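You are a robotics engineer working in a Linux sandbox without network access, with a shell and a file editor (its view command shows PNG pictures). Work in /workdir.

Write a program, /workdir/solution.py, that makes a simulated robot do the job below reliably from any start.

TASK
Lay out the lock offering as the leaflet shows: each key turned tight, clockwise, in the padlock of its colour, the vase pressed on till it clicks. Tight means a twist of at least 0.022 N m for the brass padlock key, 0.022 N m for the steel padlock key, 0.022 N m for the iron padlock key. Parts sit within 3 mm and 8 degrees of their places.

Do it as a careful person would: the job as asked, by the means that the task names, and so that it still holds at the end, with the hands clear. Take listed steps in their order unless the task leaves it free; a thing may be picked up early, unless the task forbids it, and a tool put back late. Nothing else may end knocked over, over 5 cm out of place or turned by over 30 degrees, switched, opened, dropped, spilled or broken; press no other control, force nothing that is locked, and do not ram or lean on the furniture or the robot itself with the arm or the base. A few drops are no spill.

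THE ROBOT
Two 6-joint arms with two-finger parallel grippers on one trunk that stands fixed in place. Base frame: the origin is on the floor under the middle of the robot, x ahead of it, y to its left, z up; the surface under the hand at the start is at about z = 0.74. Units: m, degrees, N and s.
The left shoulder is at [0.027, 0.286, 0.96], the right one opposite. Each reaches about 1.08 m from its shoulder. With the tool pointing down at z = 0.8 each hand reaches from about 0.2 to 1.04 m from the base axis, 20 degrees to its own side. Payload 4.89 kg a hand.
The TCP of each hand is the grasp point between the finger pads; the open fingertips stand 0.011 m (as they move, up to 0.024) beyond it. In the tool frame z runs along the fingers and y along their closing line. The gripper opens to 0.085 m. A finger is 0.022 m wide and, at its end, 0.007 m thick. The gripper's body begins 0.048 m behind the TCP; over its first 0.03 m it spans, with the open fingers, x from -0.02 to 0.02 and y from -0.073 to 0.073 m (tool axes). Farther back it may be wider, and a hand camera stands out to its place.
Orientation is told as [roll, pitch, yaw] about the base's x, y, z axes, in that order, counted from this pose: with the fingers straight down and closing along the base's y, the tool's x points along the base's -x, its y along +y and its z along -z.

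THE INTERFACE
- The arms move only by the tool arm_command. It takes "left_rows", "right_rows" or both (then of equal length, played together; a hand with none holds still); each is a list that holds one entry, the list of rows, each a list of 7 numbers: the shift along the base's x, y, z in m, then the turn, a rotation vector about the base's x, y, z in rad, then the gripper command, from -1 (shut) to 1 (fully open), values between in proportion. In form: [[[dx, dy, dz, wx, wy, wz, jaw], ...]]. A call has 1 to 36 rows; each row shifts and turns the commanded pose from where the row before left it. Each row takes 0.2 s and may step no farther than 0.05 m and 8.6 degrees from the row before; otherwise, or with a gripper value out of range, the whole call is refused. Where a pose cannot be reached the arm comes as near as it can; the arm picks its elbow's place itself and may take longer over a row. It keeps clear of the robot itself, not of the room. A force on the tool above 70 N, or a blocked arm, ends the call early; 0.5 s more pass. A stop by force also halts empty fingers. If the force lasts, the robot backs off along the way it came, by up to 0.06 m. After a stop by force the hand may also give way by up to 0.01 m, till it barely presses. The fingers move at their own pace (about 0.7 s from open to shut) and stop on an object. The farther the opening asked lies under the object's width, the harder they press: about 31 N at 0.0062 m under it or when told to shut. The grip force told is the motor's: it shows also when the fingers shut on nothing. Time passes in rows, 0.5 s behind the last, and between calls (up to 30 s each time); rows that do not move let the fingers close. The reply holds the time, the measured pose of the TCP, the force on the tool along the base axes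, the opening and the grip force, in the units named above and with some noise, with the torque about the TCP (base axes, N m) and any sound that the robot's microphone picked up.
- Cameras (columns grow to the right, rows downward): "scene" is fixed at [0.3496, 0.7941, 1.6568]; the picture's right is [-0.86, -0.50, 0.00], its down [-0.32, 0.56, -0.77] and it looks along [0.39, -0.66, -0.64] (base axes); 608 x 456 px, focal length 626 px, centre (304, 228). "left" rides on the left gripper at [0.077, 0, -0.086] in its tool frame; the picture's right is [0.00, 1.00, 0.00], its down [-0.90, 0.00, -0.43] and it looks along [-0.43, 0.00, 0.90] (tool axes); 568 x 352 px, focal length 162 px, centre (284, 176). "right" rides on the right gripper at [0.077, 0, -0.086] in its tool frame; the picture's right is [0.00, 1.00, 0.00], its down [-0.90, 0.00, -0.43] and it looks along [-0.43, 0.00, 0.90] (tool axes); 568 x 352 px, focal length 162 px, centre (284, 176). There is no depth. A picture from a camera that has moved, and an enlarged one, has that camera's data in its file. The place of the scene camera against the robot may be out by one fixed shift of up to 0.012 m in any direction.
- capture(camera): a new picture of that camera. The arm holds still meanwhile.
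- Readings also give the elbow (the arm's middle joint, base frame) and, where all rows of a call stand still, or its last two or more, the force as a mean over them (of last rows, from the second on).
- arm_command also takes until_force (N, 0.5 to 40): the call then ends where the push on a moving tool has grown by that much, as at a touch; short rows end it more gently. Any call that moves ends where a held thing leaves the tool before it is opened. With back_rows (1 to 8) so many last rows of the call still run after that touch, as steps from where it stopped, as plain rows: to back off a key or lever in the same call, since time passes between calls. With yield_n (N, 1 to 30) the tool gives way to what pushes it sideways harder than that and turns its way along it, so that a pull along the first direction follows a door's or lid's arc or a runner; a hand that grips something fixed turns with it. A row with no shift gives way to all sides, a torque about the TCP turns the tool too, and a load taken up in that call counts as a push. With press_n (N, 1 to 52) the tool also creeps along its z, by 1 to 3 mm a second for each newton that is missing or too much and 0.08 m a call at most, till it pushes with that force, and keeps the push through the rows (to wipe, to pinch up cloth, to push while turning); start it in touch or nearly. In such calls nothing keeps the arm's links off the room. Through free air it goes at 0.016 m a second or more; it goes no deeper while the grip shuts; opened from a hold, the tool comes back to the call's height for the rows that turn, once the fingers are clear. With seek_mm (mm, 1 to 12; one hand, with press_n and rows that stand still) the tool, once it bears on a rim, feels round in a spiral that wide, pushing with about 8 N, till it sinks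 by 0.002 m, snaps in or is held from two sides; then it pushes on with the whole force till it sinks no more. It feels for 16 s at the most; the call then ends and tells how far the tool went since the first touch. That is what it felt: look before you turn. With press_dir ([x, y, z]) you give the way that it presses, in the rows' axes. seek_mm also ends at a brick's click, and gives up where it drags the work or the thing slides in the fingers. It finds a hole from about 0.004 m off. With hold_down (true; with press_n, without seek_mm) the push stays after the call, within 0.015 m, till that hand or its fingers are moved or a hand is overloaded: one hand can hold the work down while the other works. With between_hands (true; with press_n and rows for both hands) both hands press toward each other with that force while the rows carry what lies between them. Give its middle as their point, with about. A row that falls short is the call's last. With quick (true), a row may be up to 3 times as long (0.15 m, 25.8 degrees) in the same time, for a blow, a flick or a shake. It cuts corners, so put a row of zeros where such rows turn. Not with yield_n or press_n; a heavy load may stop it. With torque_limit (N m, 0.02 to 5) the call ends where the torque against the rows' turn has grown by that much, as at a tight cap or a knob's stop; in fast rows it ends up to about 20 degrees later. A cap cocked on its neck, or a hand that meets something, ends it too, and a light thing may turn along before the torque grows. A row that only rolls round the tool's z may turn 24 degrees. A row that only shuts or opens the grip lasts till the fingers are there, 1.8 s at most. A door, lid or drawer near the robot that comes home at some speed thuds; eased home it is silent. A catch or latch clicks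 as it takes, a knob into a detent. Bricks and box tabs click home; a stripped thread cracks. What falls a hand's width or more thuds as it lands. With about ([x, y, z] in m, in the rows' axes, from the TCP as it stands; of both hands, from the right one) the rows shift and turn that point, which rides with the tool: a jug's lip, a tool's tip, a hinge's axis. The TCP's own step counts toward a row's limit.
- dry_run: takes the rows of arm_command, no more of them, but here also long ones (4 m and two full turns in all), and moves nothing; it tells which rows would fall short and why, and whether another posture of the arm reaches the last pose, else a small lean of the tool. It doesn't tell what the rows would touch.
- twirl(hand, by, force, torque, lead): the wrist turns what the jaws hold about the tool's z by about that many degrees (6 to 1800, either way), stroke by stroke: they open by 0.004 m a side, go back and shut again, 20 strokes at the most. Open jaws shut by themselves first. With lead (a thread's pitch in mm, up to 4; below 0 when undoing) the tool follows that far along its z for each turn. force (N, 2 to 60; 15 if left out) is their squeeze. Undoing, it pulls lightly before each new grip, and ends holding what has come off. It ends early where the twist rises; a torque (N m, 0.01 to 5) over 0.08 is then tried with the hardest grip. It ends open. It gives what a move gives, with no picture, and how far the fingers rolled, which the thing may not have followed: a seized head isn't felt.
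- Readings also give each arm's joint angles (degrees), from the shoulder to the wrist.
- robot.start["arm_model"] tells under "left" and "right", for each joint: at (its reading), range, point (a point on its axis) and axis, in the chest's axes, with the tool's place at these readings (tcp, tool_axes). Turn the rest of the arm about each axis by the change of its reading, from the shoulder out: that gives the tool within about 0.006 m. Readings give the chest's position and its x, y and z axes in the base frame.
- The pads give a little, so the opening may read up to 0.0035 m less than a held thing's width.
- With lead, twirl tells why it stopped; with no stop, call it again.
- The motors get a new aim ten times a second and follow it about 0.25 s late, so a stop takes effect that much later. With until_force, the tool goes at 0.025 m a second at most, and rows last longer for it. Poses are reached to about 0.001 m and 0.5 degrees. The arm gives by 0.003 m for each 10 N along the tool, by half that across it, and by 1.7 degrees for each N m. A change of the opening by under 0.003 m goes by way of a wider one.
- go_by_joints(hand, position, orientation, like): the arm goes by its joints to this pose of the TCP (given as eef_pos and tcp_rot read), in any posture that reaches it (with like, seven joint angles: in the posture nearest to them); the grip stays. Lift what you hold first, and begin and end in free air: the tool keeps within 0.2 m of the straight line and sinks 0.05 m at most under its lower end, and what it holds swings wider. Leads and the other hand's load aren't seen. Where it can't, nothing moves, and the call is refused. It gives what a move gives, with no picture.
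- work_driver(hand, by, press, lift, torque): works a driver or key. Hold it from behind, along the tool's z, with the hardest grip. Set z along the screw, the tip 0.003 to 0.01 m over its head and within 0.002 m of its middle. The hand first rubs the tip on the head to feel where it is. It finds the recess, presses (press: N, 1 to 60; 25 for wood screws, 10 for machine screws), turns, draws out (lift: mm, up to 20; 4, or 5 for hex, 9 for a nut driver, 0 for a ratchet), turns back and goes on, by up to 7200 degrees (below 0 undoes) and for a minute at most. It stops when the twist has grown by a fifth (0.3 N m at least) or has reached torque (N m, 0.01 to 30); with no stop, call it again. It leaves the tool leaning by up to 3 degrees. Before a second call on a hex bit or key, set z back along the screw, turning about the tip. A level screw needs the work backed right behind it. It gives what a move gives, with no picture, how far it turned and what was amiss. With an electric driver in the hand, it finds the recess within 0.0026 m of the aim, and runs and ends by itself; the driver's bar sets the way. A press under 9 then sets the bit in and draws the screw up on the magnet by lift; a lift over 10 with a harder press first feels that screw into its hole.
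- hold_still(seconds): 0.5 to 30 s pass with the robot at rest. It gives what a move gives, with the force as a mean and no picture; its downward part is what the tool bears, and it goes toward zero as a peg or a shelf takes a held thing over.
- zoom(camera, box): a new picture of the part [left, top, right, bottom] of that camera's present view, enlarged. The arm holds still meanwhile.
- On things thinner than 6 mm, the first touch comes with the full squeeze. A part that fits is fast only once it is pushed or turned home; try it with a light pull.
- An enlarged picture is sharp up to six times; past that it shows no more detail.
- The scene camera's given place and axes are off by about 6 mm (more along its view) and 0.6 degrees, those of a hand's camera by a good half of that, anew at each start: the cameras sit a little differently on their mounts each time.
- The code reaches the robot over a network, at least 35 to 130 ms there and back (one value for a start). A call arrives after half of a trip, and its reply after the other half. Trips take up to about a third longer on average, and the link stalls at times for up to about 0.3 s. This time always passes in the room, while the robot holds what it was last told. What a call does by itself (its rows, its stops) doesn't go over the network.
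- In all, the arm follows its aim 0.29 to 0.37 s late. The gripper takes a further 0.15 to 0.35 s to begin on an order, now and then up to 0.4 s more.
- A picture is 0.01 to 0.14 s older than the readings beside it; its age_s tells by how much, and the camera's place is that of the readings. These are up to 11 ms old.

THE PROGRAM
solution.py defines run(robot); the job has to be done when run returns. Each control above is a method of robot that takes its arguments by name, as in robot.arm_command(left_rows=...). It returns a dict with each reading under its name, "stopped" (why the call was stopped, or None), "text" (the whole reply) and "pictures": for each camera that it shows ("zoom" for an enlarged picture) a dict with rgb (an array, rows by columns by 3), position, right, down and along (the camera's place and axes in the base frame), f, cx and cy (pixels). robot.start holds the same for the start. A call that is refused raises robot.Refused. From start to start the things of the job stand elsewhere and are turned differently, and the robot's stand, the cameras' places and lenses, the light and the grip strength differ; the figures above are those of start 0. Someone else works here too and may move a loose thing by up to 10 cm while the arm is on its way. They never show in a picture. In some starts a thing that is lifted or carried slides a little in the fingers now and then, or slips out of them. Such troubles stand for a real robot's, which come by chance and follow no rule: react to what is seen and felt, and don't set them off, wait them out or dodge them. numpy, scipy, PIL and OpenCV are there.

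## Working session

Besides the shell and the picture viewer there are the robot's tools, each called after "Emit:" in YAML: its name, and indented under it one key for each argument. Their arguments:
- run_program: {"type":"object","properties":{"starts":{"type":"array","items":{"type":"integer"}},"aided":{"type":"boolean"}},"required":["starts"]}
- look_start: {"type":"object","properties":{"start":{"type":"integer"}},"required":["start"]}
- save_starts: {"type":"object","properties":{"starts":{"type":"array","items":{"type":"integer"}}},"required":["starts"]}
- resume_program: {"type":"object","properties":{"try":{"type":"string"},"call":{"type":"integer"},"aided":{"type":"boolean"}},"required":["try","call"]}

Start 0 reads:
t: 0.0
left_eef_pos: [0.5359, 0.1639, 1.0935]
left_tcp_rot: [0.0, 0.0, 0.0]
left_contact_force: [0.7, 0.5, -0.1]
left_torque: [0.0, 0.0, 0.02]
left_grip_width: 0.0851
left_gripper_force: 0.1
left_joint angles: [13.9, 4.7, 0.0, 92.4, 97.1, 90.0, 13.9]
left_elbow: [0.0931, 0.4056, 1.3845]
right_eef_pos: [0.6187, -0.42, 1.0766]
right_tcp_rot: [0.0, 0.0, 0.0]
right_contact_force: [-0.5, 0.1, 1.1]
right_torque: [0.03, -0.03, 0.01]
right_grip_width: 0.0853
right_gripper_force: 0.0
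right_joint angles: [-13.9, 7.5, 0.0, 91.7, 99.2, 90.0, -13.9]
right_elbow: [0.1161, -0.4287, 1.3803]
chest position: [0.0001, -0.0, 0.96]
chest axes: [[1.0, 0.0, 0.0], [0.0, 1.0, 0.0], [0.0, 0.0, 1.0]]
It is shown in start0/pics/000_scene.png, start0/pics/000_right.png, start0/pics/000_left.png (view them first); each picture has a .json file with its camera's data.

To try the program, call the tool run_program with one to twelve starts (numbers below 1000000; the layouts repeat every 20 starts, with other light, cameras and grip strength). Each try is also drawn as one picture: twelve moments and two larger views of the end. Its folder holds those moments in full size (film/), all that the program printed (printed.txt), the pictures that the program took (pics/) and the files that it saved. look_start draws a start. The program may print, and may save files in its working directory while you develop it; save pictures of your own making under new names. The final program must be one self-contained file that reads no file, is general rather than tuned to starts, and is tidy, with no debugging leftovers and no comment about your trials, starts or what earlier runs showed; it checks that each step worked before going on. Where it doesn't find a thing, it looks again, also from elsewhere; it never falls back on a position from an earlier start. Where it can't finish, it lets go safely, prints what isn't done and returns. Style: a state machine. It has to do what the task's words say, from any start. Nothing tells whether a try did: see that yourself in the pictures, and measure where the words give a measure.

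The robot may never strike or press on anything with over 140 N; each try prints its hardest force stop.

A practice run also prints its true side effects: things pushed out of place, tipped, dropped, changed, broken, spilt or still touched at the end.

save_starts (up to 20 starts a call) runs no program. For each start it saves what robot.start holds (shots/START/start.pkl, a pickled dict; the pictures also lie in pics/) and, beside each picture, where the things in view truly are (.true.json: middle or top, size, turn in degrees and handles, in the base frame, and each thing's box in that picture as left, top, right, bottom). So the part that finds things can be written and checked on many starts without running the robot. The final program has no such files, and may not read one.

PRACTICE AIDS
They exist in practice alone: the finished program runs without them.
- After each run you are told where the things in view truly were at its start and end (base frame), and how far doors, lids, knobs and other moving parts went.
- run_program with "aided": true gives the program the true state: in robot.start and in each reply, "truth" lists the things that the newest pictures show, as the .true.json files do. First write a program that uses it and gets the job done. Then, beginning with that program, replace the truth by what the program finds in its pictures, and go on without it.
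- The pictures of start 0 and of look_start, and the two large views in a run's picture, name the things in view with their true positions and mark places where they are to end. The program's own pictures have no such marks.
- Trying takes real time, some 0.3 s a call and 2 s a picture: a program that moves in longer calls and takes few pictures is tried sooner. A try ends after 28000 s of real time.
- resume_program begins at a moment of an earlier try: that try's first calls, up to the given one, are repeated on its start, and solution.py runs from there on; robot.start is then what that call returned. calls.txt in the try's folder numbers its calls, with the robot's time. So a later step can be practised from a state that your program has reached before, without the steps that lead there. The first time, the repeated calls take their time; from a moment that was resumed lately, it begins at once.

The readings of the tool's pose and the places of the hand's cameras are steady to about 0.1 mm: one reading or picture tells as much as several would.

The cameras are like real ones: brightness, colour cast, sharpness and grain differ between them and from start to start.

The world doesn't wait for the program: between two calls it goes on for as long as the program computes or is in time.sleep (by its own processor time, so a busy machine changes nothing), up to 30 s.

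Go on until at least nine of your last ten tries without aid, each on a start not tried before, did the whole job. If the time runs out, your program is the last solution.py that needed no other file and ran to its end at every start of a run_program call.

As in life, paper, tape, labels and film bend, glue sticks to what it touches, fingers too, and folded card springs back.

```bash
cd /workdir; ls -laR . | head -50; cat start0/pics/*.json; nproc; python3 -c "import cv2, scipy, numpy; print(cv2.__version__, scipy.__version__, numpy.__version__)"; pip list 2>/dev/null
```

```text
.:
total 16
drwxr-xr-x  4 agent agent 4096 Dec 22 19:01 .
drwxr-xr-x 22 root  root  4096 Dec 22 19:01 ..
drwxr-xr-x  2 agent agent 4096 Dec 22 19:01 pics
drwxr-xr-x  3 agent agent 4096 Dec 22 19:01 start0

./pics:
total 8
drwxr-xr-x 2 agent agent 4096 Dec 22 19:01 .
drwxr-xr-x 4 agent agent 4096 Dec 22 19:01 ..

./start0:
total 12
drwxr-xr-x 3 agent agent 4096 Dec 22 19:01 .
drwxr-xr-x 4 agent agent 4096 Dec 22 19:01 ..
drwxr-xr-x 2 agent agent 4096 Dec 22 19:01 pics

./start0/pics:
total 900
drwxr-xr-x 2 agent agent   4096 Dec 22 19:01 .
drwxr-xr-x 3 agent agent   4096 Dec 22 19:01 ..
-rw-r--r-- 1 agent agent    192 Jan  1  1970 000_left.json
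-rw-r--r-- 1 agent agent 253787 Jan  1  1970 000_left.png
-rw-r--r-- 1 agent agent    196 Jan  1  1970 000_right.json
-rw-r--r-- 1 agent agent 251455 Jan  1  1970 000_right.png
-rw-r--r-- 1 agent agent    199 Jan  1  1970 000_scene.json
-rw-r--r-- 1 agent agent 392529 Jan  1  1970 000_scene.png
{"position": [0.4596, 0.1637, 1.1793], "right": [-0.0008, 1.0, 0.0019], "down": [0.9026, -0.0, 0.4305], "along": [0.4305, 0.002, -0.9026], "f": 162.2, "cx": 284.0, "cy": 176.0, "age_s": 0.034}{"position": [0.542, -0.4211, 1.1624], "right": [-0.0006, 1.0, 0.0019], "down": [0.9028, -0.0003, 0.4302], "along": [0.4302, 0.0019, -0.9028], "f": 162.2, "cx": 284.0, "cy": 176.0, "age_s": 0.036}{"position": [0.3496, 0.7941, 1.6568], "right": [-0.8646, -0.5025, 0.0], "down": [-0.3228, 0.5553, -0.7665], "along": [0.3852, -0.6627, -0.6423], "f": 626.4, "cx": 304.0, "cy": 228.0, "age_s": 0.119}2
4.12.0 1.16.1 2.3.5
```

View /workdir/start0/pics/000_scene.png

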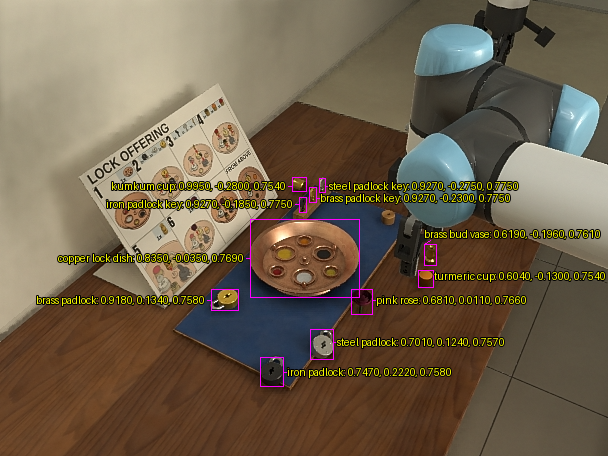

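View /workdir/start0/pics/000_right.png

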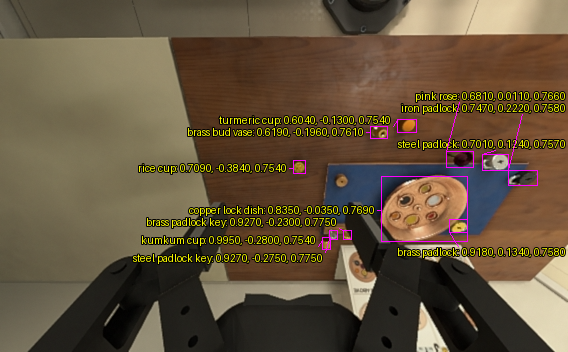

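View /workdir/start0/pics/000_left.png

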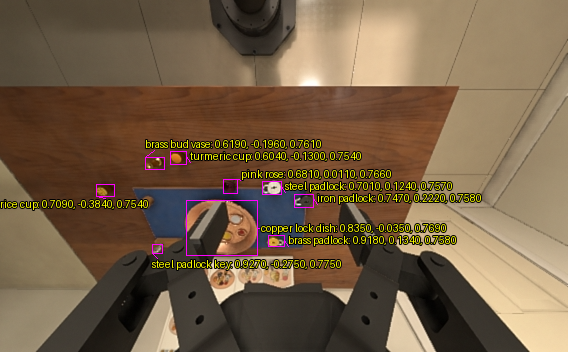

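Emit:
save_starts:
  starts: [0,1,2,3,4,5,6,7,8,9,10,11,12,13,14,15,16,17,18,19]

```text
shots/0: start.pkl, pics/000_scene.true.json, pics/000_right.true.json, pics/000_left.true.json
shots/1: start.pkl, pics/000_scene.true.json, pics/000_right.true.json, pics/000_left.true.json
shots/2: start.pkl, pics/000_scene.true.json, pics/000_right.true.json, pics/000_left.true.json
shots/3: start.pkl, pics/000_scene.true.json, pics/000_right.true.json, pics/000_left.true.json
shots/4: start.pkl, pics/000_scene.true.json, pics/000_right.true.json, pics/000_left.true.json
shots/5: start.pkl, pics/000_scene.true.json, pics/000_right.true.json, pics/000_left.true.json
shots/6: start.pkl, pics/000_scene.true.json, pics/000_right.true.json, pics/000_left.true.json
shots/7: start.pkl, pics/000_scene.true.json, pics/000_right.true.json, pics/000_left.true.json
shots/8: start.pkl, pics/000_scene.true.json, pics/000_right.true.json, pics/000_left.true.json
shots/9: start.pkl, pics/000_scene.true.json, pics/000_right.true.json, pics/000_left.true.json
shots/10: start.pkl, pics/000_scene.true.json, pics/000_right.true.json, pics/000_left.true.json
shots/11: start.pkl, pics/000_scene.true.json, pics/000_right.true.json, pics/000_left.true.json
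shots/12: start.pkl, pics/000_scene.true.json, pics/000_right.true.json, pics/000_left.true.json
shots/13: start.pkl, pics/000_scene.true.json, pics/000_right.true.json, pics/000_left.true.json
shots/14: start.pkl, pics/000_scene.true.json, pics/000_right.true.json, pics/000_left.true.json
shots/15: start.pkl, pics/000_scene.true.json, pics/000_right.true.json, pics/000_left.true.json
shots/16: start.pkl, pics/000_scene.true.json, pics/000_right.true.json, pics/000_left.true.json
shots/17: start.pkl, pics/000_scene.true.json, pics/000_right.true.json, pics/000_left.true.json
shots/18: start.pkl, pics/000_scene.true.json, pics/000_right.true.json, pics/000_left.true.json
shots/19: start.pkl, pics/000_scene.true.json, pics/000_right.true.json, pics/000_left.true.json
```

```bash
cd /workdir; ls -R shots | head -40; cat shots/0/pics/*scene.true.json; python3 -c "
import pickle
s=pickle.load(open('shots/0/start.pkl','rb'))
for k,v in s.items():
    if k!='pictures': print(k,v)
"; python3 -m pip list 2>/dev/null; python3 --version
```

```text
shots:
0
1
10
11
12
13
14
15
16
17
18
19
2
3
4
5
6
7
8
9

shots/0:
pics
start.pkl

shots/0/pics:
000_left.json
000_left.png
000_left.true.json
000_right.json
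000_right.png
000_right.true.json
000_scene.json
000_scene.png
000_scene.true.json

shots/1:
pics
start.pkl
{"time_s": 0.0, "things": [{"name": "copper lock dish", "centre": [0.835, -0.035, 0.769], "size": [0.224, 0.224, 0.041], "yaw": -90.0, "tilt": 0, "foot_top_z": [0.749, 0.79], "box": [250, 219, 359, 297]}, {"name": "brass padlock", "centre": [0.918, 0.134, 0.758], "size": [0.06, 0.04, 0.018], "yaw": 70.0, "tilt": 0, "foot_top_z": [0.749, 0.767], "box": [211, 289, 238, 310]}, {"name": "steel padlock", "centre": [0.701, 0.124, 0.757], "size": [0.06, 0.04, 0.018], "yaw": -80.0, "tilt": 26, "foot_top_z": [0.738, 0.776], "box": [310, 329, 333, 359]}, {"name": "iron padlock", "centre": [0.747, 0.222, 0.758], "size": [0.06, 0.04, 0.018], "yaw": -75.0, "tilt": 0, "foot_top_z": [0.749, 0.767], "box": [260, 357, 283, 386]}, {"name": "kumkum cup", "centre": [0.995, -0.28, 0.754], "size": [0.03, 0.03, 0.027], "yaw": 68.0, "tilt": 85, "foot_top_z": [0.735, 0.773], "box": [292, 177, 306, 191]}, {"name": "turmeric cup", "centre": [0.604, -0.13, 0.754], "size": [0.03, 0.03, 0.027], "yaw": -28.0, "tilt": 0, "foot_top_z": [0.74, 0.767], "box": [418, 270, 433, 287]}, {"name": "rice cup", "centre": [0.709, -0.384, 0.754], "size": [0.03, 0.03, 0.027], "yaw": 26.0, "tilt": 0, "foot_top_z": [0.74, 0.767]}, {"name": "pink rose", "centre": [0.681, 0.011, 0.766], "size": [0.037, 0.037, 0.053], "yaw": 67.0, "tilt": 0, "foot_top_z": [0.74, 0.793], "box": [351, 289, 372, 314]}, {"name": "brass padlock key", "centre": [0.927, -0.23, 0.775], "size": [0.025, 0.008, 0.046], "yaw": -90.0, "tilt": 0, "foot_top_z": [0.752, 0.798], "box": [309, 187, 316, 202]}, {"name": "steel padlock key", "centre": [0.927, -0.275, 0.775], "size": [0.025, 0.008, 0.046], "yaw": -90.0, "tilt": 0, "foot_top_z": [0.752, 0.798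], "box": [319, 178, 325, 192]}, {"name": "iron padlock key", "centre": [0.927, -0.185, 0.775], "size": [0.025, 0.008, 0.046], "yaw": -90.0, "tilt": 0, "foot_top_z": [0.752, 0.798], "box": [299, 197, 306, 212]}, {"name": "brass bud vase", "centre": [0.619, -0.196, 0.761], "size": [0.022, 0.022, 0.041], "yaw": 20.0, "tilt": 0, "foot_top_z": [0.74, 0.781], "box": [424, 244, 436, 265]}]}stopped None
text t: 0.0
left_eef_pos: [0.5359, 0.1639, 1.0935]
left_tcp_rot: [0.0, 0.0, 0.0]
left_contact_force: [0.7, 0.5, -0.1]
left_torque: [0.0, 0.0, 0.02]
left_grip_width: 0.0851
left_gripper_force: 0.1
left_joint angles: [13.9, 4.7, 0.0, 92.4, 97.1, 90.0, 13.9]
left_elbow: [0.0931, 0.4056, 1.3845]
right_eef_pos: [0.6187, -0.42, 1.0766]
right_tcp_rot: [0.0, 0.0, 0.0]
right_contact_force: [-0.5, 0.1, 1.1]
right_torque: [0.03, -0.03, 0.01]
right_grip_width: 0.0853
right_gripper_force: 0.0
right_joint angles: [-13.9, 7.5, 0.0, 91.7, 99.2, 90.0, -13.9]
right_elbow: [0.1161, -0.4287, 1.3803]
chest position: [0.0001, -0.0, 0.96]
chest axes: [[1.0, 0.0, 0.0], [0.0, 1.0, 0.0], [0.0, 0.0, 1.0]]
t 0.0
left_eef_pos [0.5359, 0.1639, 1.0935]
left_tcp_rot [0.0, 0.0, 0.0]
left_contact_force [0.7, 0.5, -0.1]
left_torque [0.0, 0.0, 0.02]
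left_grip_width 0.0851
left_gripper_force 0.1
left_joint angles [13.9, 4.7, 0.0, 92.4, 97.1, 90.0, 13.9]
left_elbow [0.0931, 0.4056, 1.3845]
right_eef_pos [0.6187, -0.42, 1.0766]
right_tcp_rot [0.0, 0.0, 0.0]
right_contact_force [-0.5, 0.1, 1.1]
right_torque [0.03, -0.03, 0.01]
right_grip_width 0.0853
right_gripper_force 0.0
right_joint angles [-13.9, 7.5, 0.0, 91.7, 99.2, 90.0, -13.9]
right_elbow [0.1161, -0.4287, 1.3803]
chest position [0.0001, -0.0, 0.96]
chest axes [[1.0, 0.0, 0.0], [0.0, 1.0, 0.0], [0.0, 0.0, 1.0]]
arm_model {'left': {'at': [13.92, 4.67, 0.0, 92.38, 97.06, 89.99, 13.93], 'range': [[-170.0, 170.0], [-95.0, 112.0], [0.0, 0.0], [2.0, 164.0], [-66.0, 273.0], [-170.0, 170.0], [-175.0, 175.0]], 'point': [[0.06, 0.42, 0.0], [0.0268, 0.286, 0.0], [0.0268, 0.286, 0.0], [0.0919, 0.4049, 0.4236], [0.4695, 0.3113, 0.3755], [0.439, 0.188, 0.3755], [0.536, 0.1639, 0.2756]], 'axis': [[0.0, 0.0, -1.0], [0.2406, 0.9706, 0.0], [0.0, 0.0, 0.0], [0.2406, 0.9706, 0.0], [-0.2406, -0.9706, 0.0], [0.9706, -0.2406, 0.0003], [-0.0003, 0.0003, 1.0]], 'slides': [False, False, False, False, False, False, False], 'tcp': [0.5361, 0.1639, 0.1335], 'tool_axes': [[-1.0, -0.0002, -0.0003], [-0.0002, 1.0, -0.0003], [0.0003, -0.0003, -1.0]]}, 'right': {'at': [-13.87, 7.51, 0.0, 91.7, 99.21, 90.0, -13.87], 'range': [[-170.0, 170.0], [-95.0, 112.0], [0.0, 0.0], [2.0, 164.0], [-66.0, 273.0], [-170.0, 170.0], [-175.0, 175.0]], 'point': [[0.06, -0.42, 0.0], [0.0931, -0.286, 0.0], [0.0931, -0.286, 0.0], [0.1156, -0.4265, 0.4214], [0.4913, -0.5193, 0.3586], [0.5217, -0.396, 0.3586], [0.6188, -0.4199, 0.2586]], 'axis': [[0.0, 0.0, 1.0], [0.2397, 0.9708, 0.0], [0.0, 0.0, 0.0], [0.2397, 0.9708, 0.0], [-0.2397, -0.9708, 0.0], [-0.9708, 0.2397, 0.0], [0.0, 0.0001, -1.0]], 'slides': [False, False,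 False, False, False, False, False], 'tcp': [0.6188, -0.4199, 0.1166], 'tool_axes': [[-1.0, 0.0, 0.0], [0.0, 1.0, 0.0001], [0.0, 0.0001, -1.0]]}}
Python 3.13.15
```

```bash
cd /workdir; mkdir -p v; python3 -c "
import cv2, numpy as np
for g in range(2):
    ims=[cv2.imread(f'shots/{i}/pics/000_scene.png') for i in range(g*10,g*10+10)]
    ims+= [np.zeros_like(ims[0])]*2
    cv2.imwrite(f'v/sc{g}.png', np.vstack([np.hstack(ims[r*3:r*3+3]) for r in range(4)]))
"
cat > solution.py <<'E'
import numpy as np
def run(robot):
    r=robot.zoom(camera='scene', box=[70,75,290,315])
    print(r['text'])
    print({k:(v.shape if k=='rgb' else v) for k,v in r['pictures']['zoom'].items()})
    for b in ([75,130,185,230],[150,80,260,180],[115,200,225,310],[180,140,290,240],[245,205,365,305],[280,165,340,225],[190,275,390,395],[370,200,450,300]):
        r=robot.zoom(camera='scene', box=b)
        print({k:(v.shape if k=='rgb' else v) for k,v in r['pictures']['zoom'].items()})
E
```

```text
(no output)
```

Emit:
run_program:
  starts: [0]
  aided: true

```text
start 0: the program ran to its end; ended at 1 s after 9 calls; force stops 0; side effects: none; picture: runs/002_start0/film.png
truly, at the start (base frame, m): copper lock dish middle [0.835, -0.035, 0.769], turned -90.0 degrees; brass padlock middle [0.918, 0.134, 0.758], turned 70.0 degrees; steel padlock middle [0.701, 0.124, 0.757], turned -80.0 degrees; iron padlock middle [0.747, 0.222, 0.758], turned -75.0 degrees; kumkum cup middle [0.995, -0.28, 0.754], turned 68.0 degrees; turmeric cup middle [0.604, -0.13, 0.754], turned -28.0 degrees; rice cup middle [0.709, -0.384, 0.754], turned 26.0 degrees; pink rose middle [0.681, 0.011, 0.766], turned 67.0 degrees; brass padlock key middle [0.927, -0.23, 0.775], turned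 -90.0 degrees; steel padlock key middle [0.927, -0.275, 0.775], turned -90.0 degrees; iron padlock key middle [0.927, -0.185, 0.775], turned -90.0 degrees; brass bud vase middle [0.619, -0.196, 0.761], turned 20.0 degrees
truly, at the end (base frame, m): copper lock dish middle [0.835, -0.035, 0.769], turned -90.0 degrees; brass padlock middle [0.918, 0.134, 0.758], turned 70.0 degrees; steel padlock middle [0.701, 0.124, 0.757], turned -80.0 degrees; iron padlock middle [0.747, 0.222, 0.758], turned -75.0 degrees; kumkum cup middle [0.995, -0.28, 0.754], turned 68.0 degrees; turmeric cup middle [0.604, -0.13, 0.754], turned -28.0 degrees; rice cup middle [0.709, -0.384, 0.754], turned 26.0 degrees; pink rose middle [0.681, 0.011, 0.766], turned 67.0 degrees; brass padlock key middle [0.927, -0.23, 0.775], turned -90.0 degrees; steel padlock key middle [0.927, -0.275, 0.775], turned -90.0 degrees; iron padlock key middle [0.927, -0.185, 0.775], turned -90.0 degrees; brass bud vase middle [0.619, -0.196, 0.761], turned 20.0 degrees
1.90 times; it has an f, cx and cy of its own
{'position': array([0.3496, 0.7941, 1.6568]), 'right': array([-0.8646, -0.5025,  0.    ]), 'down': array([-0.3228,  0.5553, -0.7665]), 'along': array([ 0.3852, -0.6627, -0.6423]), 'f': 1190.2, 'cx': 539.6, 'cy': 290.7, 'age_s': 0.102, 'rgb': (456, 608, 3)}
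{'position': array([0.3496, 0.7941, 1.6568]), 'right': array([-0.8646, -0.5025,  0.    ]), 'down': array([-0.3228,  0.5553, -0.7665]), 'along': array([ 0.3852, -0.6627, -0.6423]), 'f': 2856.5, 'cx': 1097.4, 'cy': 446.9, 'age_s': 0.125, 'rgb': (456, 608, 3)}
{'position': array([0.3496, 0.7941, 1.6568]), 'right': array([-0.8646, -0.5025,  0.    ]), 'down': array([-0.3228,  0.5553, -0.7665]), 'along': array([ 0.3852, -0.6627, -0.6423]), 'f': 2856.5, 'cx': 755.4, 'cy': 674.9, 'age_s': 0.081, 'rgb': (456, 608, 3)}
{'position': array([0.3496, 0.7941, 1.6568]), 'right': array([-0.8646, -0.5025,  0.    ]), 'down': array([-0.3228,  0.5553, -0.7665]), 'along': array([ 0.3852, -0.6627, -0.6423]), 'f': 2596.8, 'cx': 859.5, 'cy': 116.1, 'age_s': 0.114, 'rgb': (456, 608, 3)}
{'position': array([0.3496, 0.7941, 1.6568]), 'right': array([-0.8646, -0.5025,  0.    ]), 'down': array([-0.3228,  0.5553, -0.7665]), 'along': array([ 0.3852, -0.6627, -0.6423]), 'f': 2856.5, 'cx': 618.6, 'cy': 401.3, 'age_s': 0.071, 'rgb': (456, 608, 3)}
{'position': array([0.3496, 0.7941, 1.6568]), 'right': array([-0.8646, -0.5025,  0.    ]), 'down': array([-0.3228,  0.5553, -0.7665]), 'along': array([ 0.3852, -0.6627, -0.6423]), 'f': 2856.5, 'cx': 299.4, 'cy': 104.9, 'age_s': 0.074, 'rgb': (456, 608, 3)}
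{'position': array([0.3496, 0.7941, 1.6568]), 'right': array([-0.8646, -0.5025,  0.    ]), 'down': array([-0.3228,  0.5553, -0.7665]), 'along': array([ 0.3852, -0.6627, -0.6423]), 'f': 4760.8, 'cx': 258.4, 'cy': 478.8, 'age_s': 0.087, 'rgb': (456, 608, 3)}
{'position': array([0.3496, 0.7941, 1.6568]), 'right': array([-0.8646, -0.5025,  0.    ]), 'down': array([-0.3228,  0.5553, -0.7665]), 'along': array([ 0.3852, -0.6627, -0.6423]), 'f': 1904.3, 'cx': 346.6, 'cy': -97.3, 'age_s': 0.11, 'rgb': (456, 608, 3)}
{'position': array([0.3496, 0.7941, 1.6568]), 'right': array([-0.8646, -0.5025,  0.    ]), 'down': array([-0.3228,  0.5553, -0.7665]), 'along': array([ 0.3852, -0.6627, -0.6423]), 'f': 2856.5, 'cx': -179.4, 'cy': 127.7, 'age_s': 0.123, 'rgb': (456, 608, 3)}
```

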